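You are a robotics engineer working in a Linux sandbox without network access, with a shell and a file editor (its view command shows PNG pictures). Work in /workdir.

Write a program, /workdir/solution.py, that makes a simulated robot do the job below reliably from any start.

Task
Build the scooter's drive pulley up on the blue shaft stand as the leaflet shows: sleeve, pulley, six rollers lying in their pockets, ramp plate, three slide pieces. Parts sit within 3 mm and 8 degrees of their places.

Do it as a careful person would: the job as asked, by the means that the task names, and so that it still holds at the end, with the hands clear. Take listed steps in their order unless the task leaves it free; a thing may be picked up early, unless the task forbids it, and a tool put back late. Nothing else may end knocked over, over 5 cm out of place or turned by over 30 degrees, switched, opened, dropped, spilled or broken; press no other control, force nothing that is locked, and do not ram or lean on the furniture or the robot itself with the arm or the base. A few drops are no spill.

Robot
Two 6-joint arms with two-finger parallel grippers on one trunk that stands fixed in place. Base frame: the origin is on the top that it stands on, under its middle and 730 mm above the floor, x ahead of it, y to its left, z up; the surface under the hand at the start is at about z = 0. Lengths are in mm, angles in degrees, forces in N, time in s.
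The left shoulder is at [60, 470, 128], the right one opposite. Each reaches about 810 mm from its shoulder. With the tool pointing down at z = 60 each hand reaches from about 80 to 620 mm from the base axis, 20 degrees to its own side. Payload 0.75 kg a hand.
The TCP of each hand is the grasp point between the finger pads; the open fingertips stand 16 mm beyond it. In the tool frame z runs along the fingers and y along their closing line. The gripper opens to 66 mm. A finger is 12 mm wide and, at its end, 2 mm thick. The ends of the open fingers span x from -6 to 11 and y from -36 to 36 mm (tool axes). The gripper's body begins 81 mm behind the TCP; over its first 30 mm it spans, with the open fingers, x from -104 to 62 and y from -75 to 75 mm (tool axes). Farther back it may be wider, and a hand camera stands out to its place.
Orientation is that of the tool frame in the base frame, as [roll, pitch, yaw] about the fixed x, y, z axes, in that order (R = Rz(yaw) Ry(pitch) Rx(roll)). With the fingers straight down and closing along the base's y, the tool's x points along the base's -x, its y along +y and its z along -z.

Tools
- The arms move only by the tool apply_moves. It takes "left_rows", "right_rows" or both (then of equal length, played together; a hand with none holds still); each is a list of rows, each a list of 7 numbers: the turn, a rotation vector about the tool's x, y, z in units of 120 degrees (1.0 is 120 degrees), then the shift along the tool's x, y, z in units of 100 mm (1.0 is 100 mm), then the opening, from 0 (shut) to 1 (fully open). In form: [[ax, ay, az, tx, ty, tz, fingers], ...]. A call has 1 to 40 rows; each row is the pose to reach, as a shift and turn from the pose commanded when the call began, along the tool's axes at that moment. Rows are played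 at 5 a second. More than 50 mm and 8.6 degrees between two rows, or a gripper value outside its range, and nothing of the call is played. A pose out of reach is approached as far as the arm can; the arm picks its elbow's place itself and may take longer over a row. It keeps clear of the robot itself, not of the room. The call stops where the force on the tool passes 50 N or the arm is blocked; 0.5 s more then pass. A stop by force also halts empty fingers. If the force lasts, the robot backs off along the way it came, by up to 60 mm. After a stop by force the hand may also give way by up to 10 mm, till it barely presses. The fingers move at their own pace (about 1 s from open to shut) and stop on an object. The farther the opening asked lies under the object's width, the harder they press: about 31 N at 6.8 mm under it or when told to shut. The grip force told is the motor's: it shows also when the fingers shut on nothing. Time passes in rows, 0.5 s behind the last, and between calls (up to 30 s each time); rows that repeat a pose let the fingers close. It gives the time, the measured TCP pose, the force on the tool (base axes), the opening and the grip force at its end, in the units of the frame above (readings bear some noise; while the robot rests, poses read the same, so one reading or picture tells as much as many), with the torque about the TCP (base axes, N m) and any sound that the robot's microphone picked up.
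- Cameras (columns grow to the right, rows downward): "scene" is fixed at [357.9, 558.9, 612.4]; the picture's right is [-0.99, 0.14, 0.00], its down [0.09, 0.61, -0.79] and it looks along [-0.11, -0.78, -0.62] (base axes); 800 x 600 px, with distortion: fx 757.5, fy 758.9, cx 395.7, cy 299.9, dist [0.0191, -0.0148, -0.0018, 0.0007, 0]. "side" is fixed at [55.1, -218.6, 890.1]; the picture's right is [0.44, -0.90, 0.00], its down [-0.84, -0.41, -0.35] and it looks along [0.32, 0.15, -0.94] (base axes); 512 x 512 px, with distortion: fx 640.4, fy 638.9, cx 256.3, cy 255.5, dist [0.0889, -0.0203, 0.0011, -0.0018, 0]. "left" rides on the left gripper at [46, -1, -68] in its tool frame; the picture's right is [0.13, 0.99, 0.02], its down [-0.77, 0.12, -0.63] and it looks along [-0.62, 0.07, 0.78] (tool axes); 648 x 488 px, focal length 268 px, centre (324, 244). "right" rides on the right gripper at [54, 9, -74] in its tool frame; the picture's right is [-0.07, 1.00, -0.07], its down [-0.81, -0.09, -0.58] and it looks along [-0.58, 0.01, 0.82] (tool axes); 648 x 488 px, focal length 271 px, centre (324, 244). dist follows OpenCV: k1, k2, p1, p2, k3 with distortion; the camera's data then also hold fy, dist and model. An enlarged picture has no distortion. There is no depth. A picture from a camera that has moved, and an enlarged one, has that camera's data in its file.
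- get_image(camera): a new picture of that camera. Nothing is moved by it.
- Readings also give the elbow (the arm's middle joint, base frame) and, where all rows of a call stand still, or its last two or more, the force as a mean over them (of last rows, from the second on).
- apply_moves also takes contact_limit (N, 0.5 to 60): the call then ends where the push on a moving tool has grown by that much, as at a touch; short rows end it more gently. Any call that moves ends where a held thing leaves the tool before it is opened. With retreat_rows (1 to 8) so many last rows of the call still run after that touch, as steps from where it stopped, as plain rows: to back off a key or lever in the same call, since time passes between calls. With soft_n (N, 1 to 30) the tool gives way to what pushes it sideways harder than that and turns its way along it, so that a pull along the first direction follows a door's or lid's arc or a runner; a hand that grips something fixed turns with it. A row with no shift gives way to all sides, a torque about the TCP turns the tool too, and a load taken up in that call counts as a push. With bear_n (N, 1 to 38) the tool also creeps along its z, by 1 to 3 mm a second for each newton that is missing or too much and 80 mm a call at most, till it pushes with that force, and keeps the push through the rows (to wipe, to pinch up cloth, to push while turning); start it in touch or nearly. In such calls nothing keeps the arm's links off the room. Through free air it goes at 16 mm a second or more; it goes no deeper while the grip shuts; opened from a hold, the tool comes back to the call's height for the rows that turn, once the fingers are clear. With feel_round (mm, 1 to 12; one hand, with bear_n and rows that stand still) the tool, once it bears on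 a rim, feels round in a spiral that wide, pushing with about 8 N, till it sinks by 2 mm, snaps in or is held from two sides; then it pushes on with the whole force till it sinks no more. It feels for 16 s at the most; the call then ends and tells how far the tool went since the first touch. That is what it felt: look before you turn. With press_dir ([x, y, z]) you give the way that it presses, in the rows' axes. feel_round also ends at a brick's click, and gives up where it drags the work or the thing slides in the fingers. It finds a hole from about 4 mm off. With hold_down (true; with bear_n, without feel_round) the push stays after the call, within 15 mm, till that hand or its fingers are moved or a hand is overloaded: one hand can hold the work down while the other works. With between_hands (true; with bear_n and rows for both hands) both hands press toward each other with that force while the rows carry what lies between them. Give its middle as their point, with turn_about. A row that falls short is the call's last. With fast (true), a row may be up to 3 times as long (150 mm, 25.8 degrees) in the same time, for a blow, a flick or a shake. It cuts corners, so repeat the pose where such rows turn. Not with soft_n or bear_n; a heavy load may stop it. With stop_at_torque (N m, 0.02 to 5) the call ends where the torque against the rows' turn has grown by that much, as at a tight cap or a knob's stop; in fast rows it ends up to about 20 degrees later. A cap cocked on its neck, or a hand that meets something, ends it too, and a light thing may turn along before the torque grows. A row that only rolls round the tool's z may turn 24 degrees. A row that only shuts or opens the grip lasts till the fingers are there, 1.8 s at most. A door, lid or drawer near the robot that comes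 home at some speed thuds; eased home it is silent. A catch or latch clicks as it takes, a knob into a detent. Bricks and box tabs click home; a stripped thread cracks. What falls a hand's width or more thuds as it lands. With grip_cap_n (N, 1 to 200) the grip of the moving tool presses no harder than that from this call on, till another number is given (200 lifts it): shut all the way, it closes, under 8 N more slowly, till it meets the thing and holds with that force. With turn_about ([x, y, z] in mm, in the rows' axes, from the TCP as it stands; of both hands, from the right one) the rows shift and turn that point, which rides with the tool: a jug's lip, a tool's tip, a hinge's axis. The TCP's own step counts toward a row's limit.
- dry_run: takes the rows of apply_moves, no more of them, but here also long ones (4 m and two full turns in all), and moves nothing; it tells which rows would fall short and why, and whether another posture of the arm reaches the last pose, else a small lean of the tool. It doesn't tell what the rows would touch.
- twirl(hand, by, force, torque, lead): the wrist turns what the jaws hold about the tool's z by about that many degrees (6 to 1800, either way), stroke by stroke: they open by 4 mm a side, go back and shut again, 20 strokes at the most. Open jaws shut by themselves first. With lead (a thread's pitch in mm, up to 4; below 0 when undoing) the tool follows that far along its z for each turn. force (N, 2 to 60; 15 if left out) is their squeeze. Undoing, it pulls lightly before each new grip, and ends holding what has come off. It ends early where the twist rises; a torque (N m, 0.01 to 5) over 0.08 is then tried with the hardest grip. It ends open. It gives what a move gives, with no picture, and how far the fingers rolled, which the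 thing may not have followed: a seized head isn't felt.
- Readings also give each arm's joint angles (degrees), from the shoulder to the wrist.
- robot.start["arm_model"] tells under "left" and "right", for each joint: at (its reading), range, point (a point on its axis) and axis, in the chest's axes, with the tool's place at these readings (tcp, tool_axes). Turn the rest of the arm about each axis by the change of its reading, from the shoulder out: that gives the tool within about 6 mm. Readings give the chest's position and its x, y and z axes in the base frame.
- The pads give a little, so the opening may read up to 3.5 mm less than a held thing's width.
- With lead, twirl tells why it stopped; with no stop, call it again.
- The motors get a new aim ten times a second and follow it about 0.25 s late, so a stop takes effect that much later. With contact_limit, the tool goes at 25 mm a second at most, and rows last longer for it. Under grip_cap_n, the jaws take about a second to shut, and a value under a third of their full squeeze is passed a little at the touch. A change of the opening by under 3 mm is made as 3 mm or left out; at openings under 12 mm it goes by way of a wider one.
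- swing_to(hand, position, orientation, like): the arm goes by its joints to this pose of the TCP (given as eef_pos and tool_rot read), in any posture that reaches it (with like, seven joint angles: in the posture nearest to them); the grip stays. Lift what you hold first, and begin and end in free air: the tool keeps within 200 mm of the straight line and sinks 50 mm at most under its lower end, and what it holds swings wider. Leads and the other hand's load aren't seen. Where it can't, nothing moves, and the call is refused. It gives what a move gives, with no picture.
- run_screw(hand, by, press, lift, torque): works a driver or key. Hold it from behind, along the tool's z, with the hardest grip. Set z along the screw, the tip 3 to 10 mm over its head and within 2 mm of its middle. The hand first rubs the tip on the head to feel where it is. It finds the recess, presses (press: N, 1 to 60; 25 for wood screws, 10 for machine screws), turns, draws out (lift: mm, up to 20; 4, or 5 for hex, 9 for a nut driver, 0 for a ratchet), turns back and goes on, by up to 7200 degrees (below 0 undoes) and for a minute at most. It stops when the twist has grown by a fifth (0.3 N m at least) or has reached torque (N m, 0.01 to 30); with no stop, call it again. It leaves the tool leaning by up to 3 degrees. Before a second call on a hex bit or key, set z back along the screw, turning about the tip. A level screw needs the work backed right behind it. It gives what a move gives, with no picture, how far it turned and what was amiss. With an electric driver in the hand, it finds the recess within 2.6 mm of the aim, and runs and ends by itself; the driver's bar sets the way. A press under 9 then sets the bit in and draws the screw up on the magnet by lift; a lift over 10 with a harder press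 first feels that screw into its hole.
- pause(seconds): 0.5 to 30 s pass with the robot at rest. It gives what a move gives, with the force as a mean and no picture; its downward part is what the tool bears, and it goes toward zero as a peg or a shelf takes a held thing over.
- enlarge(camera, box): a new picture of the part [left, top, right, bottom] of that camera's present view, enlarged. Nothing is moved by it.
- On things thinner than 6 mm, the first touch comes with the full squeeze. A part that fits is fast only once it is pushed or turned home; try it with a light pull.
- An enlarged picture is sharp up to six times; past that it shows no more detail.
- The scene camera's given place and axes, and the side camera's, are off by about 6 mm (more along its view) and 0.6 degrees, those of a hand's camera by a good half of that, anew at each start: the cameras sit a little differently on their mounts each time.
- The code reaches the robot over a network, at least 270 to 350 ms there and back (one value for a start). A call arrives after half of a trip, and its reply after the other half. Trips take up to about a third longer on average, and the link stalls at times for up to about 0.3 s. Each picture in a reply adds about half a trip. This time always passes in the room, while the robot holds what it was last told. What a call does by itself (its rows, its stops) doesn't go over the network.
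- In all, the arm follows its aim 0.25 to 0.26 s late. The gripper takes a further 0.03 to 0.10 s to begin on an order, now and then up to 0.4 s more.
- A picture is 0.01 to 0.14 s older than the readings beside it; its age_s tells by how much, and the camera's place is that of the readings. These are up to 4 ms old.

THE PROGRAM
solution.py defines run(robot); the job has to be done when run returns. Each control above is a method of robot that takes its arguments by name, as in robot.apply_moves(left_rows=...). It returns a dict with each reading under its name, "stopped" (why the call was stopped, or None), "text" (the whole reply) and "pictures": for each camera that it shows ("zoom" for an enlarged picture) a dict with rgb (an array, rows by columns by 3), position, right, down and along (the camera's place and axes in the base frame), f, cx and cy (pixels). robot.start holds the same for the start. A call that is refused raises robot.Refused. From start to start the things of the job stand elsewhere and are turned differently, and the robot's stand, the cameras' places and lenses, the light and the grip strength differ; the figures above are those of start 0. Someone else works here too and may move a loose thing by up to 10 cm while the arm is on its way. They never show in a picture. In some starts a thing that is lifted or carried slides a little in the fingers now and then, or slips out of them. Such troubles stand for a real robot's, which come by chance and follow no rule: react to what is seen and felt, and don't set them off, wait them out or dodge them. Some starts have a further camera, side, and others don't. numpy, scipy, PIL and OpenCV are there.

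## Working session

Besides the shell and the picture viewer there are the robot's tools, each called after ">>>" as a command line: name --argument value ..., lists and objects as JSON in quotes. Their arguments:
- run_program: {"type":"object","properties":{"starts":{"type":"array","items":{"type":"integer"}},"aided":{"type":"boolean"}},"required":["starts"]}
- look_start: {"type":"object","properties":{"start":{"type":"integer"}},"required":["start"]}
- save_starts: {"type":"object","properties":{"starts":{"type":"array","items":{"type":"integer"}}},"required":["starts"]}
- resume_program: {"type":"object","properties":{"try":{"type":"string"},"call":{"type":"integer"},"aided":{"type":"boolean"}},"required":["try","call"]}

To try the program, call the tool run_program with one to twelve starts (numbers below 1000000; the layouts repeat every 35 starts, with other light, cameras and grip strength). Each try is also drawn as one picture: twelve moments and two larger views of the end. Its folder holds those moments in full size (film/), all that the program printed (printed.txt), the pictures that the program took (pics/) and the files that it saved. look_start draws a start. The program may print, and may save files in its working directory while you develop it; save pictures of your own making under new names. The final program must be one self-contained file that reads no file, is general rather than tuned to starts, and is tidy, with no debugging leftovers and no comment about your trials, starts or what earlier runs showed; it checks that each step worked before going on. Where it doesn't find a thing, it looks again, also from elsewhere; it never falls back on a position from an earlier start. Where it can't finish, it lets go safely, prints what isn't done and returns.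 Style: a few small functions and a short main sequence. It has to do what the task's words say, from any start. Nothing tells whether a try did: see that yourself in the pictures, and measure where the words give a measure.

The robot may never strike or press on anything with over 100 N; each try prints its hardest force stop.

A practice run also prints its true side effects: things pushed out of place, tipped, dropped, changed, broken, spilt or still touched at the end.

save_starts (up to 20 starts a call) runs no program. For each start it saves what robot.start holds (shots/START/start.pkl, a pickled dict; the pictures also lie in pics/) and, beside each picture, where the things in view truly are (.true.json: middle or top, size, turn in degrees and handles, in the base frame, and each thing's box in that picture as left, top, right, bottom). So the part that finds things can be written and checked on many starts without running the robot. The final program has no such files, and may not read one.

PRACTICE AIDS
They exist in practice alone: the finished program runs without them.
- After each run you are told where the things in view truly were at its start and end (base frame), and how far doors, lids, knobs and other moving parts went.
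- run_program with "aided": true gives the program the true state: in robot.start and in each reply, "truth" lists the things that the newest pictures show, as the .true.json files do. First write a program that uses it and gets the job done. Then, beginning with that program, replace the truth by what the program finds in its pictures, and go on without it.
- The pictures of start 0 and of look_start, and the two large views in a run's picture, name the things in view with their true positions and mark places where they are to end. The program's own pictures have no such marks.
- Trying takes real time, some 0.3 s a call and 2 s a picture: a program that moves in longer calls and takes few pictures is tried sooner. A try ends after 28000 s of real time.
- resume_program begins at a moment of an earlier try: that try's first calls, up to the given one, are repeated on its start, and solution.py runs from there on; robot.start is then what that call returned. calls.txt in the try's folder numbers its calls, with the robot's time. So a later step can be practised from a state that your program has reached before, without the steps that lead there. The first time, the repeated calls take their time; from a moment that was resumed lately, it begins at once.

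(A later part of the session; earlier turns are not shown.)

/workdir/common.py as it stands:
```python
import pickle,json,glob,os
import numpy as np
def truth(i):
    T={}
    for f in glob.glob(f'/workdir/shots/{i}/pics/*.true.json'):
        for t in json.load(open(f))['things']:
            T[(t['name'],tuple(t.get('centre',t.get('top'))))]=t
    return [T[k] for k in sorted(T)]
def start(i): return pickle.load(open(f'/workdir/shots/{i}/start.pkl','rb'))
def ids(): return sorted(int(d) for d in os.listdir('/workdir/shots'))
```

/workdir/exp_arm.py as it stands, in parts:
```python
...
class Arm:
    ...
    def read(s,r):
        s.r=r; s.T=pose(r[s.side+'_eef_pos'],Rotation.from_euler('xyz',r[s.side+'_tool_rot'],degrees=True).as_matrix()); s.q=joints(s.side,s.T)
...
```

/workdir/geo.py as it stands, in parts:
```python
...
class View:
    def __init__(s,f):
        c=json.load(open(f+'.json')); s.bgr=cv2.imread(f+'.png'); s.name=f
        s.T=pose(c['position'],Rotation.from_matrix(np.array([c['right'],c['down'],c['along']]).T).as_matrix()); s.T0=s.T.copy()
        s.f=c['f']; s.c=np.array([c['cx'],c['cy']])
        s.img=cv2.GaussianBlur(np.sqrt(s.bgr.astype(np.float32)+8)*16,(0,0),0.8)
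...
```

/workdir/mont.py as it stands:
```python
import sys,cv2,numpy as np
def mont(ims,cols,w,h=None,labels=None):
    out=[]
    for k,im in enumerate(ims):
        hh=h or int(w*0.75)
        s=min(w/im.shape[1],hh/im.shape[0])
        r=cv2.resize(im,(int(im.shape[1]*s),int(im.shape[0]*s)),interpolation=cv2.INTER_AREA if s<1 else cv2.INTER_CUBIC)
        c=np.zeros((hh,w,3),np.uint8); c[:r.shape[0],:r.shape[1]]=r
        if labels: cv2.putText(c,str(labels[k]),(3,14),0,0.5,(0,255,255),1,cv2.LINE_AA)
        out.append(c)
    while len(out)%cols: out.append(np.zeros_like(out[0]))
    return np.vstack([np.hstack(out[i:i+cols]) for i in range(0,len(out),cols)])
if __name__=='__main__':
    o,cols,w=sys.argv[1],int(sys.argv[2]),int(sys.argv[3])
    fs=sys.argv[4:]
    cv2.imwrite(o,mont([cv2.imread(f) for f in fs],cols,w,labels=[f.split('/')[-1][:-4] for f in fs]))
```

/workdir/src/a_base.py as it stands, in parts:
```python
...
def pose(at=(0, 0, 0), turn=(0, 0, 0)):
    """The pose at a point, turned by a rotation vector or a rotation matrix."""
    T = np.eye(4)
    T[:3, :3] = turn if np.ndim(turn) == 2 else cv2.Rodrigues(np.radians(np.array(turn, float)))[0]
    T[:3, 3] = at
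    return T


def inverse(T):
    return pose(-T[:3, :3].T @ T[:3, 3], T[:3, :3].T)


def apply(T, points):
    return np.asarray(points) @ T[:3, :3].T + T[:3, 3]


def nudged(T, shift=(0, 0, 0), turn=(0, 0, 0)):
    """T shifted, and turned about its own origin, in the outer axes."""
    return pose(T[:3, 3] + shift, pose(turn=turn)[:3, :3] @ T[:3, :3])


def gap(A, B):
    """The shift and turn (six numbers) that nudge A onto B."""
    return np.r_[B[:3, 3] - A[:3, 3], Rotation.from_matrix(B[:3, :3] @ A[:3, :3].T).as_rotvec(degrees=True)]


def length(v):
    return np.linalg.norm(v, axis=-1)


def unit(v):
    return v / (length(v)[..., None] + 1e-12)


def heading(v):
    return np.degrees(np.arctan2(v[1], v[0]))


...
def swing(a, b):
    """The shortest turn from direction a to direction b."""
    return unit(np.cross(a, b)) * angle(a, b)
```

View /workdir/v/a.png

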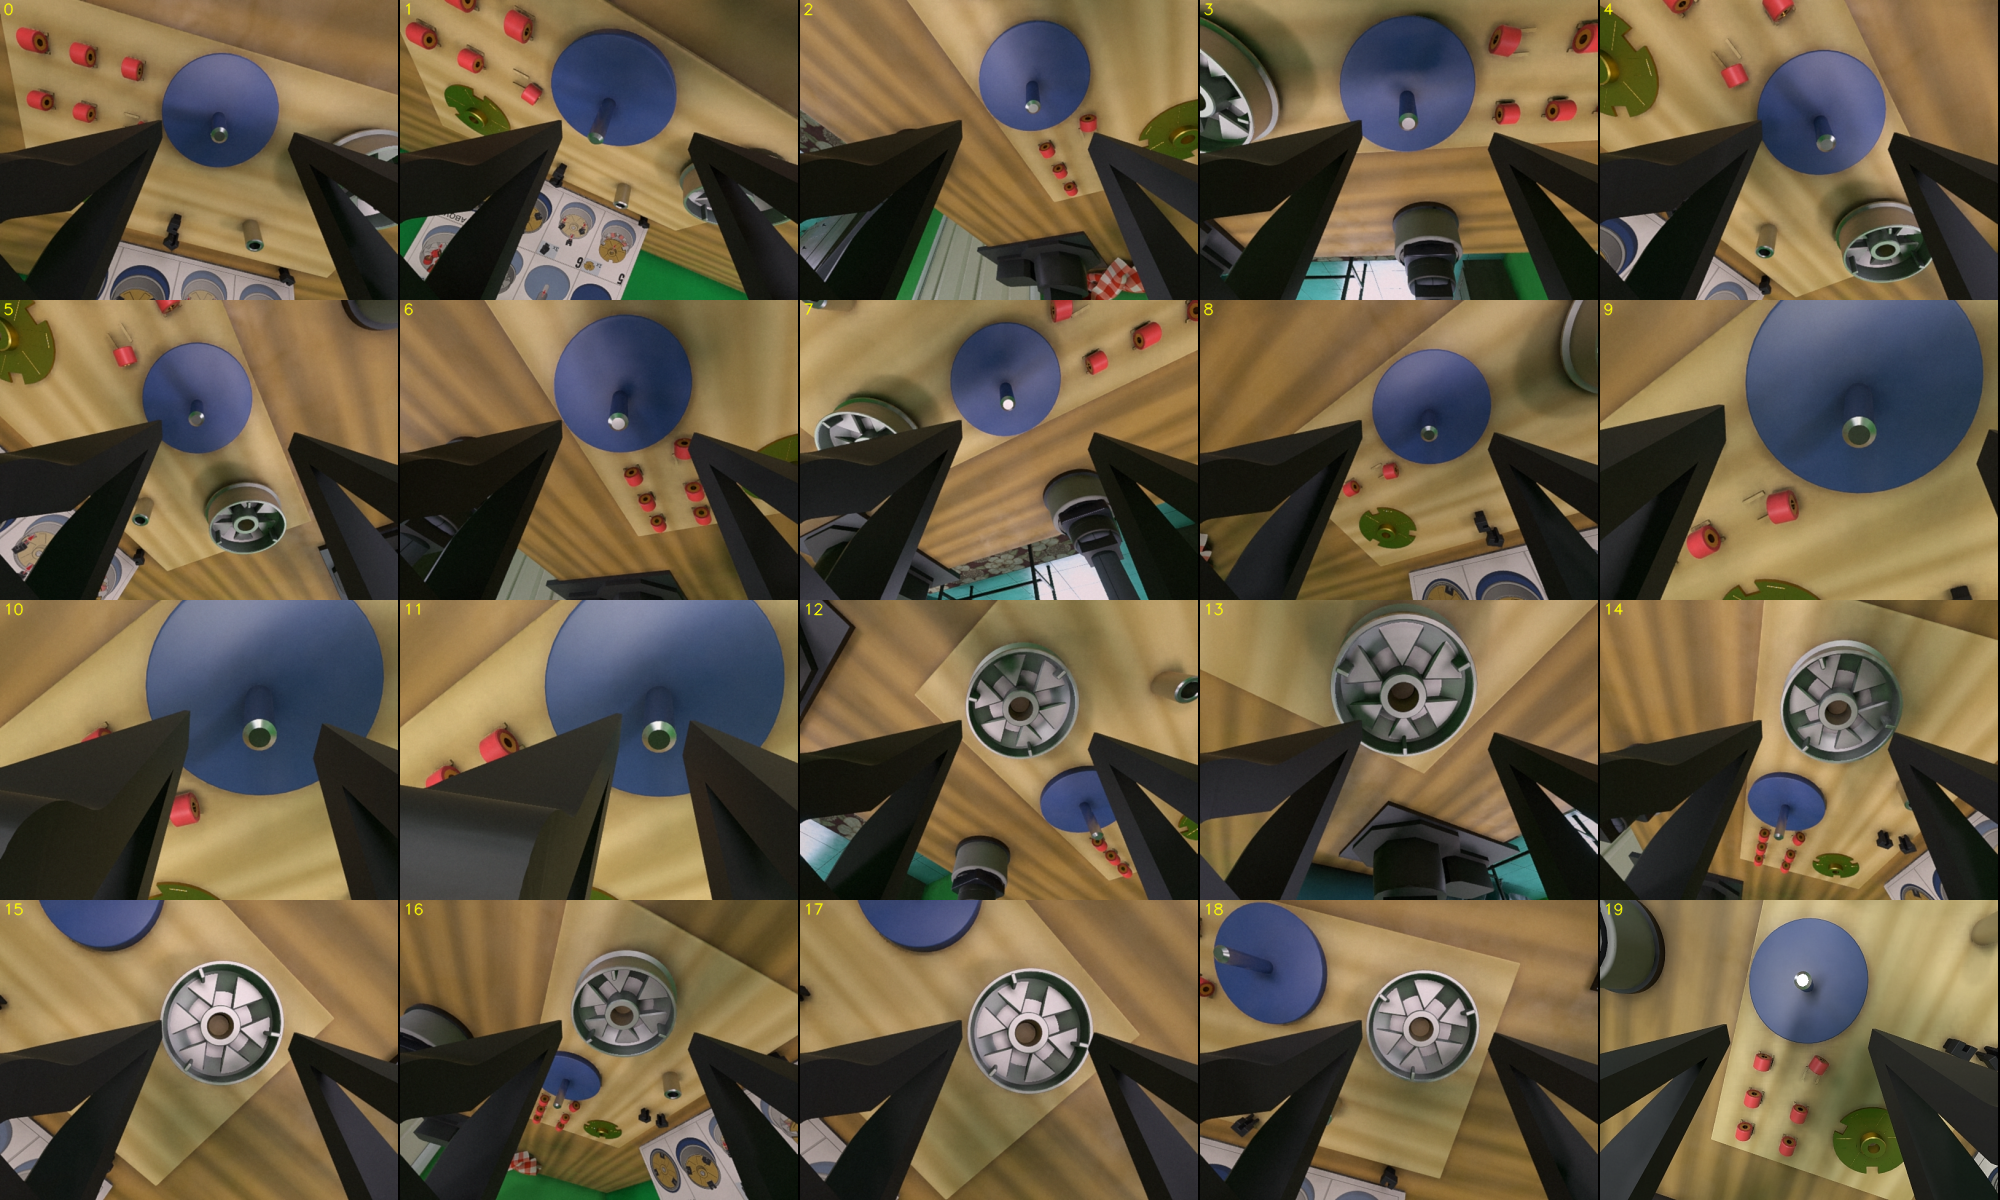

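```bash
cd /workdir && cat > src/b_shapes.py <<'E'


# ---------------------------------------------------------------- shapes of the parts

def ring(r, z, count=48, start=0, end=360):
    """A circle or arc about the z axis, as short edge pieces."""
    a = np.radians(np.linspace(start, end, count + 1))
    p = np.c_[r * np.cos(a), r * np.sin(a), np.full(count + 1, z)]
    return np.stack([p[:-1], p[1:]], 1)


def line(*corners, count=4):
    """Straight edges from corner to corner, as short edge pieces."""
    p = np.array([np.linspace(a, b, count + 2) for a, b in zip(corners, corners[1:])])
    p = (p[:, 1:] + p[:, :-1]) / 2
    return np.stack([p[:, :-1], p[:, 1:]], 2).reshape(-1, 2, 3)


def mirrored(*edges):
    return np.vstack([*edges, np.vstack(edges) * [1, -1, 1]])


def around(count, first, *edges):
    return np.vstack([apply(pose(turn=Z * (first + 360 * k / count)), np.vstack(edges)) for k in range(count)])


def sector(p, count=1, first=0):
    """Radius, distance from the nearest of some evenly spread spokes, and height of points."""
    r, pitch = np.hypot(p[..., 0], p[..., 1]), 2 * np.pi / count
    a = (np.arctan2(p[..., 1], p[..., 0]) - np.radians(first) + pitch / 2) % pitch - pitch / 2
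    return r, abs(r * np.sin(a)), p[..., 2]


class Shape:
    """Edges and solid of a part in its own frame, at nominal size."""
    scale = 1.0        # all parts share one size factor, which the calibration measures
    cylinders = ()     # radius, bottom and top of round walls, whose outlines depend on the view
    period = 0         # the part looks the same after this turn about z; 0 if round


class Stand(Shape):
    radius, height = 62, 64
    edges = np.vstack([ring(62, 0.5), ring(61, 9.7, 72), ring(7, 61.5, 24), ring(4.5, 64, 24)])
    cylinders = [(7, 30, 61)]

    def solid(p):
        r, _, z = sector(p)
        return (z > 0) & ((r < 61.8) & (z < 9) | (r < 6.9) & (z < np.minimum(64, 68.4 - r)))


class Sleeve(Shape):
    radius, height = 12, 36
    edges = np.vstack([ring(r, z, 32) for r, z in ((12, 1), (12, 34.8), (10.8, 36), (8.35, 36), (8.35, 0))])
    cylinders = [(12, 1, 35)]

    def solid(p):
        r, _, z = sector(p)
        return (abs(z - 18) < np.minimum(17.9, 28.7 - r)) & (r > 7.35) & (r < 11.9)


class Pulley(Shape):
    radius, height, period = 57.5, 44, 120
    ribs = around(3, 0, mirrored(line([42, 2, 26], [42, 2, 44], [50, 2, 44], count=6)))
    edges = np.vstack([ribs, ring(57.5, 12.3), ring(53, 42.7, 72), ring(50, 41.8, 72), ring(12.35, 35, 24),
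                       ring(17.6, 35, 24), around(6, 30, mirrored(line([20, 10, 22.7], [46, 10, 22.7])))])
    cylinders = [(53, 12.3, 42.7)]

    def solid(p):
        (r, off_pocket, z), off_rib = sector(p, 6, 30), sector(p, 3)[1]
        top = np.select([r < 12.35, r < 18.6, r > 57.5, r > 53, r > 50, (off_rib < 2) & (r > 42), off_pocket > 9],
                        [-1, 34.2, -1, 12, 42, 43.7, 21.7], np.interp(r, [33.5, 50], [13, 24.3]))
        return (z < top) & (z > np.interp(r, [18, 57.5], [0, 10]))


class Roller(Shape):
    radius, height = 9.75, 15
    edges = np.vstack([ring(r, z, count) for r, count in ((9.6, 36), (6.5, 16), (3, 12)) for z in (0, 15)])
    cylinders = [(9.75, 0, 15)]

    def solid(p):
        r, _, z = sector(p)
        return (r < 9.55) & (abs(z - 7.5) < 7.45)


class Plate(Shape):
    radius, height, period = 48.5, 13, 120
    edges = np.vstack([around(3, 0, ring(48.5, z, 20, 9, 111), line([47.9, 7.5, z], [36.6, 7.5, z], [36.6, -7.5, z],
                                                                 [47.9, -7.5, z], count=6)) for z in (0, 3)]
                      + [ring(7.35, 13, 20), ring(14, 13, 20), ring(15, 3, 20)])
    cylinders = [(15, 3, 12)]

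    def solid(p):
        r, off_notch, z = sector(p, 3)
        return (z > 0) & (r > 7.35) & (r < 48.5) & (z < np.where(r < 15, 12.3, 3)) & ((r < 36.6) | (off_notch > 7.5))


def slotted_block(back, half, bottom, top):
    """The edges of a slide piece's head or leg."""
    outline = [(back, 0), (back, half), (7.5, half), (7.5, 2.6), (0, 2.6), (0, 0)]
    return mirrored(*[line(*[(*c, z) for c in outline], count=3) for z in (bottom, top)],
                    *[line((*c, bottom), (*c, top)) for c in outline[1:-1]])


class Slide(Shape):
    radius, height, period = 12.5, 23, 360
    edges = np.vstack([slotted_block(-7.5, 10, 13, 23), slotted_block(-4, 6.8, 0, 13)])

    def solid(p):
        x, y, z = p[..., 0], abs(p[..., 1]), p[..., 2]
        block = np.where(z > 13, (x > -7.5) & (y < 10), (x > -4) & (y < 6.8))
        return block & (x < 7.5) & ((x < 0) | (y > 2.6)) & (z > 0) & (z < 23)


class Part:
    """A shape at a pose."""

    def __init__(self, shape, T):
        self.shape, self.T = shape, T

    @property
    def centre(self):
        return apply(self.T, Z * self.shape.height * Shape.scale / 2)

    def contains(self, points):
        return self.shape.solid(apply(inverse(self.T), points) / Shape.scale)

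    def edges_seen_from(self, eye, others=()):
        """The edge pieces, in the part's frame, that neither the part itself nor others hide."""
        own = apply(inverse(self.T), eye) / Shape.scale
        edges = [self.shape.edges]
        for r, bottom, top in self.shape.cylinders:
            spread = np.degrees(np.arccos(r / max(r, length(own[:2]))))
            for turn in (heading(own) - spread, heading(own) + spread):
                edges.append(around(1, turn, line([r, 0, bottom], [r, 0, top], count=10)))
        edges = np.vstack(edges) * Shape.scale
        middles = apply(self.T, edges.mean(1))
        steps = np.r_[0.7:6:0.5, 6:min(75, 3 * self.shape.radius):1.2]
        rays = middles[:, None] + unit(eye - middles)[:, None] * steps[:, None]
        return edges[~np.any([part.contains(rays).any(1) for part in (self, *others)], 0)]
E
cat > src/c_vision.py <<'E'


# ---------------------------------------------------------------- fitting shapes to pictures

class View:
    """A picture, the pose of its camera, and a mask of what the hand hides in it."""

    def __init__(self, picture, T):
        self.rgb, self.T, self.eye, self.f = picture['rgb'], T, T[:3, 3], picture['f']
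        self.middle = np.array([picture['cx'], picture['cy']]) - 0.5
        self.tone = cv2.GaussianBlur(16 * np.sqrt(self.rgb.astype(np.float32) + 4), (0, 0), 0.9)
        self.free = np.ones(self.rgb.shape[:2], np.float32)
        dx, dy = (cv2.Sobel(self.tone, -1, k, 1 - k) / 8 for k in (1, 0))
        power = (dx * dx + dy * dy).sum(2)
        self.grain = max(0.8, float(np.sqrt(np.percentile(power, 35))))
        self.slant = np.dstack([(dx * dx - dy * dy).sum(2), 2 * (dx * dy).sum(2)])
        self.slant /= (power + (4 * self.grain) ** 2)[..., None]

    def pixels(self, points):
        p = apply(inverse(self.T), points)
        return self.middle + self.f * p[..., :2] / np.maximum(p[..., 2:], 1)

    def point(self, pixel, z):
        """Where the ray through a pixel comes to a height."""
        ray = self.T[:3, :3] @ np.r_[(pixel - self.middle) / self.f, 1]
        return self.eye + ray * (z - self.eye[2]) / min(ray[2], -1e-3)

    def hide(self, points):
        hull = cv2.convexHull(self.pixels(np.reshape(points, (-1, 3))).round().astype(np.int32))
        cv2.fillConvexPoly(self.free, hull, 0)
        cv2.polylines(self.free, [hull], True, 0, 5)

    def trace(self, edges):
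        """The middles of edge pieces in the picture, and their normals."""
        ends = self.pixels(edges)
        return ends.mean(1), unit(ends[:, 1] - ends[:, 0])[:, ::-1] * [-1, 1]

    def edge_offsets(self, spots, normals, reach):
        """How far along its normal each spot is from a likely edge; nan where there is none."""
        steps = np.arange(-reach - 2, reach + 3)
        across = spots[:, None] + normals[:, None] * steps[:, None]
        tone = np.mean([sample(self.tone, across + k * normals[:, None, ::-1] * [1, -1]) for k in (-1.5, 0, 1.5)], 0)
        slope = length(tone[:, 2:] - tone[:, :-2]) / 2
        before, peak, after = slope[:, :-2], slope[:, 1:-1], slope[:, 2:]
        found = (peak > before) & (peak >= after) & (peak > 1.8 * self.grain)
        found &= sample(self.free, across[:, 2:-2]) > 0.99
        offsets = steps[2:-2] + found * (before - after) / np.minimum(before - 2 * peak + after, -1e-6) / 2
        best = (found * np.sqrt(peak) * np.exp(-1.4 * (offsets / reach) ** 2)).argmax(1)
        return np.where(found, offsets, np.nan)[np.arange(len(spots)), best]


def sample(image, pixels):
    return cv2.remap(image, np.float32(pixels), None, cv2.INTER_LINEAR)


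def doubled(normals):
    """Directions at twice their angle, so that opposite ones agree."""
    return np.stack([normals[..., 0] ** 2 - normals[..., 1] ** 2, 2 * normals[..., 0] * normals[..., 1]], -1)


def certainty(shift, turn, axes=np.eye(3)):
    """The information matrix of a pose with these spreads along and about some axes."""
    both = np.kron(np.eye(2), axes)
    return both @ np.diag(np.r_[np.ones(3) * shift, np.ones(3) * turn] ** -2.0) @ both.T


def refine(view, part, prior, others=(), reaches=(8, 6, 4, 3, 2, 2)):
    """A copy of the part with its edges drawn onto the picture's; it has a score from 0 to 1."""
    fit = Part(part.shape, part.T)
    for step, reach in enumerate(reaches):
        if step % 3 == 0:
            edges = fit.edges_seen_from(view.eye, others)
        spots, normals = view.trace(apply(fit.T, edges))
        shown = sample(view.free, spots[None])[0] > 0.99
        offsets = np.nan_to_num(view.edge_offsets(spots, normals, reach), nan=1e3)
        weights = shown / (1 + (offsets / (0.5 * reach)) ** 2) ** 2 / 4
        moved = [view.pixels(apply(nudged(fit.T, e[:3], e[3:]), edges)).mean(1) for e in np.eye(6) * 0.01]
        slopes = ((np.array(moved) - spots) * normals).sum(2) / 0.01
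        fit.information = slopes * weights @ slopes.T
        change = np.linalg.solve(fit.information + prior, slopes * weights @ offsets + prior @ gap(fit.T, part.T))
        fit.T = nudged(fit.T, change[:3], change[3:])
    spots, normals = view.trace(apply(fit.T, edges))
    agreement = (sample(view.slant, spots[None])[0] * doubled(normals)).sum(1)
    fit.shown = shown.mean()
    fit.score = agreement[shown].sum() / max(shown.sum(), 0.4 * len(shown))
    return fit
E
cat > dev.py <<'E'
# offline helpers
import sys,pickle,glob,time; sys.path.insert(0,'/workdir')
for _f in sorted(glob.glob('/workdir/src/[a-y]_*.py')): exec(compile(open(_f).read(),_f,'exec'))
from mont import mont
import common
np.set_printoptions(suppress=True,linewidth=200,precision=2)
def camT(c): return pose(c['position'],Rotation.from_matrix(np.array([c['right'],c['down'],c['along']]).T).as_matrix())
def draw(view,parts,others=(),crop=True,size=600,gamma=.7,pad=15):
    U=[view.trace(apply(p.T,p.edges_seen_from(view.eye,others)))[0] for p in parts]
    im=(255*(view.rgb[...,::-1]/255)**gamma).astype(np.uint8); im[view.free<.5]=im[view.free<.5]*[1,.8,.8]+[0,0,0]
    lo=np.zeros(2,int)
    if crop and U:
        u=np.vstack(U); lo=np.clip(u.min(0)-pad,0,[600,440]).astype(int); hi=np.maximum(u.max(0)+pad,lo+20).astype(int); im=im[lo[1]:hi[1],lo[0]:hi[0]]
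    z=size/max(im.shape[:2]); im=cv2.resize(im,None,fx=z,fy=z,interpolation=cv2.INTER_CUBIC)
    for u in U:
        if not len(u): continue
        ok=sample(view.free,u[None])[0]>.99
        for p in (u[ok]-lo+.5)*z-.5: cv2.circle(im,tuple((p*16).astype(int).tolist()),20,(0,255,0),-1,cv2.LINE_AA,4)
    return im
E
cat > /tmp/c.py <<'E'
from dev import *
from scipy.optimize import least_squares
out={}
ims=[]
for s in (9,15):
    tr=common.truth(s); Shape.scale=[t for t in tr if 'board' in t['name']][0]['size'][0]/500
    L=[l for l in pickle.load(open(f'runs/006_start{s}/log.pkl','rb')) if l['tag']=='pic' and not l['zoom']]
    for side in('left','right'):
        for i,l in enumerate([l for l in L if l['side']==side]):
            shape,name=(Stand,'stand') if i<9 else (Pulley,'drive') if side=='left' else (Plate,'plate')
            t=[t for t in tr if name in t['name']][0]
            T=pose([*t['centre'][:2],t['foot_top_z'][0]],Z*t['yaw'])
            v=View(l['pic'],camT(l['pic']))
            v.free[cv2.dilate(cv2.morphologyEx((v.tone.max(2)<125).astype(np.uint8),cv2.MORPH_OPEN,np.ones((15,15))),np.ones((7,7)))>0]=0
            p=Part(shape,T); u,n=v.trace(apply(T,p.edges_seen_from(v.eye)))
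            sl=cv2.GaussianBlur(v.slant,(0,0),1.5)
            sh=np.array(list(itertools.product(range(-60,61,2),repeat=2)))
            sc=(sample(sl,u[None]+sh[:,None])*doubled(n)).sum((1,2)); d=sh[sc.argmax()]
            c=p.centre; c2=v.point(v.pixels(c)+d,c[2]); R=pose(v.eye,swing(c-v.eye,c2-v.eye))@pose(-v.eye)
            f=refine(v,Part(shape,R@T),certainty(10,3),reaches=(10,10,8,6,6,4,3,3,2,2))
            f=refine(v,f,certainty(10,3),reaches=(4,3,3,2,2))
            ims.append(draw(v,[f],size=250))
            out[s,side,i]=dict(q=l['q'],aim=l['aim'],tool=l['T'],cam=v.T,T=f.T,info=f.information,true=T,score=f.score,name=name)
            print(s,side,i,round(f.score,2),gap(T,f.T),np.sqrt(np.diag(np.linalg.inv(f.information+certainty(100,30)))))
pickle.dump(out,open('/tmp/cal.pkl','wb'))
cv2.imwrite('v/a.png',mont(ims,8,250,250))
E
PYTHONPATH=. python3 /tmp/c.py
```

```text
Traceback (most recent call last):
  File "/tmp/c.py", line 1, in <module>
    from dev import *
  File "/workdir/dev.py", line 3, in <module>
    for _f in sorted(glob.glob('/workdir/src/[a-y]_*.py')): exec(compile(open(_f).read(),_f,'exec'))
                                                            ~~~~^^^^^^^^^^^^^^^^^^^^^^^^^^^^^^^^^^^^
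  File "/workdir/src/a_base.py", line 9, in <module>
    import cv2
ModuleNotFoundError: No module named 'cv2'
```

View /workdir/v/a.png

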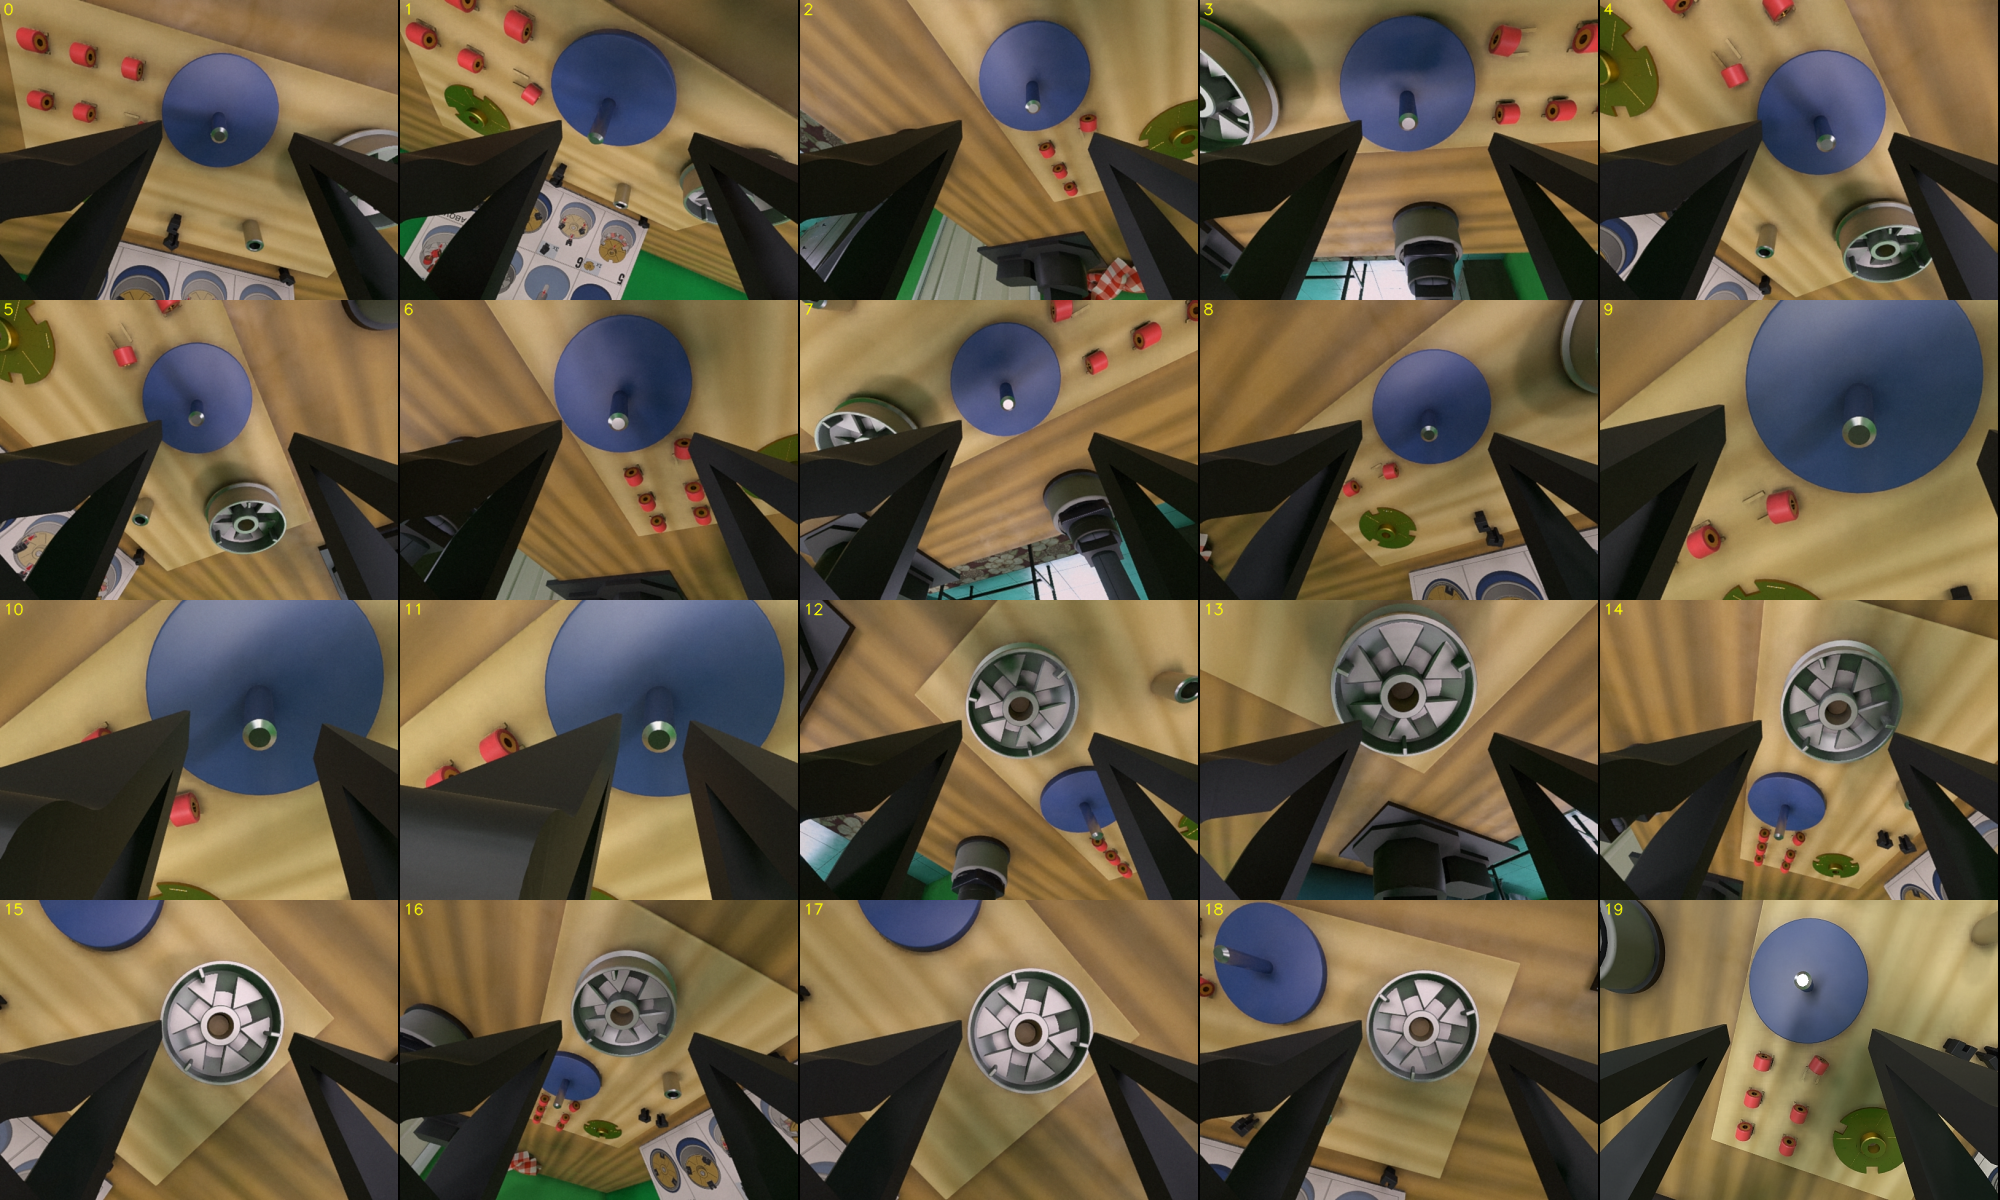

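```bash
cd /workdir && mkdir -p t && sed '1s|.*|exec(open("/workdir/dev.py").read())|' /tmp/c.py > t/c.py && python3 t/c.py | cut -c1-110 | awk 'NR%2==1'
```

```text
9 left 0 0.78 [10.74  4.45  1.92  1.76 -5.14  0.2 ] [ 0.23  0.2   0.46  2.69  0.96 29.86]
9 left 2 0.8 [20.68  3.11 -2.26  1.68 -4.66  1.6 ] [ 0.21  0.28  0.57  2.44  0.96 29.88]
9 left 4 0.78 [ 7.28  1.5   1.12  2.25 -4.97 -0.85] [ 0.18  0.21  0.39  2.61  1.18 29.86]
9 left 6 0.86 [18.05 -0.01 -0.67  1.56 -4.42  1.73] [ 0.15  0.17  0.35  2.31  0.88 29.89]
9 left 8 0.8 [15.16  5.42  1.66  1.37 -5.01  1.2 ] [ 0.24  0.19  0.45  2.62  0.8  29.88]
9 left 10 0.83 [ 9.28 -0.17 -2.16  2.58 -3.56 -5.88] [0.29 0.25 0.3  0.44 0.57 0.29]
9 left 12 0.38 [ 4.73 15.69 -7.16  4.76  0.84 -1.37] [0.61 0.74 0.51 1.34 1.1  0.28]
9 left 14 0.37 [ 4.34 14.32 -8.3   2.27 -0.33 -2.18] [0.71 0.7  0.51 1.26 1.36 0.36]
9 right 0 0.85 [ 5.86  8.82  6.2   0.73 -2.36 -0.29] [ 0.19  0.19  0.51  1.26  0.45 29.95]
9 right 2 0.92 [ 6.01  7.12  5.16  0.62 -1.63 -0.56] [ 0.38  0.22  0.71  0.9   0.45 29.98]
9 right 4 0.86 [ 1.91 12.36  5.25  0.53 -2.38  0.81] [ 0.18  0.16  0.48  1.27  0.4  29.97]
9 right 6 0.87 [ 0.69  6.47  3.13  1.68 -1.67 -0.14] [ 0.28  0.24  0.55  0.91  0.92 29.97]
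9 right 8 0.89 [ 4.21  9.42  7.87  0.87 -1.99 -0.31] [ 0.17  0.17  0.44  1.07  0.5  29.98]
9 right 10 0.8 [ 1.77  4.16  1.69  0.15 -2.29  1.1 ] [0.16 0.23 0.64 0.81 0.78 0.31]
9 right 12 0.92 [ 3.16  2.25  1.06 -0.01 -1.81  0.81] [0.15 0.19 0.64 0.78 0.76 0.27]
9 right 14 0.82 [ 0.4  14.1   4.84  0.5  -1.8   1.63] [0.49 0.15 0.74 0.62 0.6  0.32]
15 left 0 0.84 [ 3.71  5.97 -1.09  1.31 -1.45  0.62] [ 0.22  0.18  0.45  0.79  0.75 29.98]
15 left 2 0.85 [ 6.83  0.32 -1.89  1.02 -0.59  0.51] [ 0.25  0.31  0.64  0.44  0.61 29.99]
15 left 4 0.8 [ 0.66  4.08 -1.53  1.63 -1.2   0.25] [ 0.17  0.2   0.39  0.67  0.89 29.98]
15 left 6 0.89 [ 5.77 -1.12 -2.29  0.85 -0.89  0.7 ] [ 0.19  0.2   0.4   0.52  0.51 29.99]
15 left 8 0.88 [ 1.31 -0.1  -1.31  1.45 -0.81 -0.01] [ 0.24  0.23  0.58  0.52  0.81 29.98]
15 left 10 0.8 [ 6.44  5.34 -4.26  0.64 -0.43  2.56] [0.29 0.29 0.37 0.55 0.47 0.24]
15 left 12 0.84 [ 0.33  3.8  -3.58  1.95 -1.36  2.68] [0.25 0.28 0.3  0.41 0.48 0.3 ]
15 left 14 0.88 [ 0.28  8.17 -6.53  2.61 -1.1   2.4 ] [0.46 0.58 0.36 1.18 0.9  0.2 ]
15 right 0 0.81 [-9.13 16.34  7.23  4.44  1.87  0.52] [ 0.17  0.17  0.46  1.02  2.34 29.89]
15 right 2 0.74 [-12.89  17.13   5.43   3.89   2.32   0.09] [ 0.18  0.19  0.5   1.25  2.05 29.9 ]
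15 right 4 0.87 [-10.46  16.67   7.52   4.57   2.4   -1.53] [ 0.39  0.23  0.59  1.25  2.42 29.88]
15 right 6 0.73 [-13.74  13.47   0.41   3.53   2.37   1.82] [ 0.27  0.18  0.42  1.3   1.85 29.91]
15 right 8 0.88 [-11.6   16.22   6.39   4.48   2.57  -1.46] [ 0.37  0.23  0.58  1.33  2.38 29.88]
15 right 10 0.74 [-7.45 13.4  -4.69  4.93  1.63 -0.28] [0.17 0.21 0.6  0.63 0.62 0.28]
15 right 12 0.85 [-6.54 15.16  1.52  5.16  0.67 -0.61] [0.23 0.14 0.57 0.71 0.78 0.31]
15 right 14 0.74 [-6.23 14.02 -0.17  5.03  1.27 -0.89] [0.14 0.19 0.59 0.7  0.7  0.27]
```

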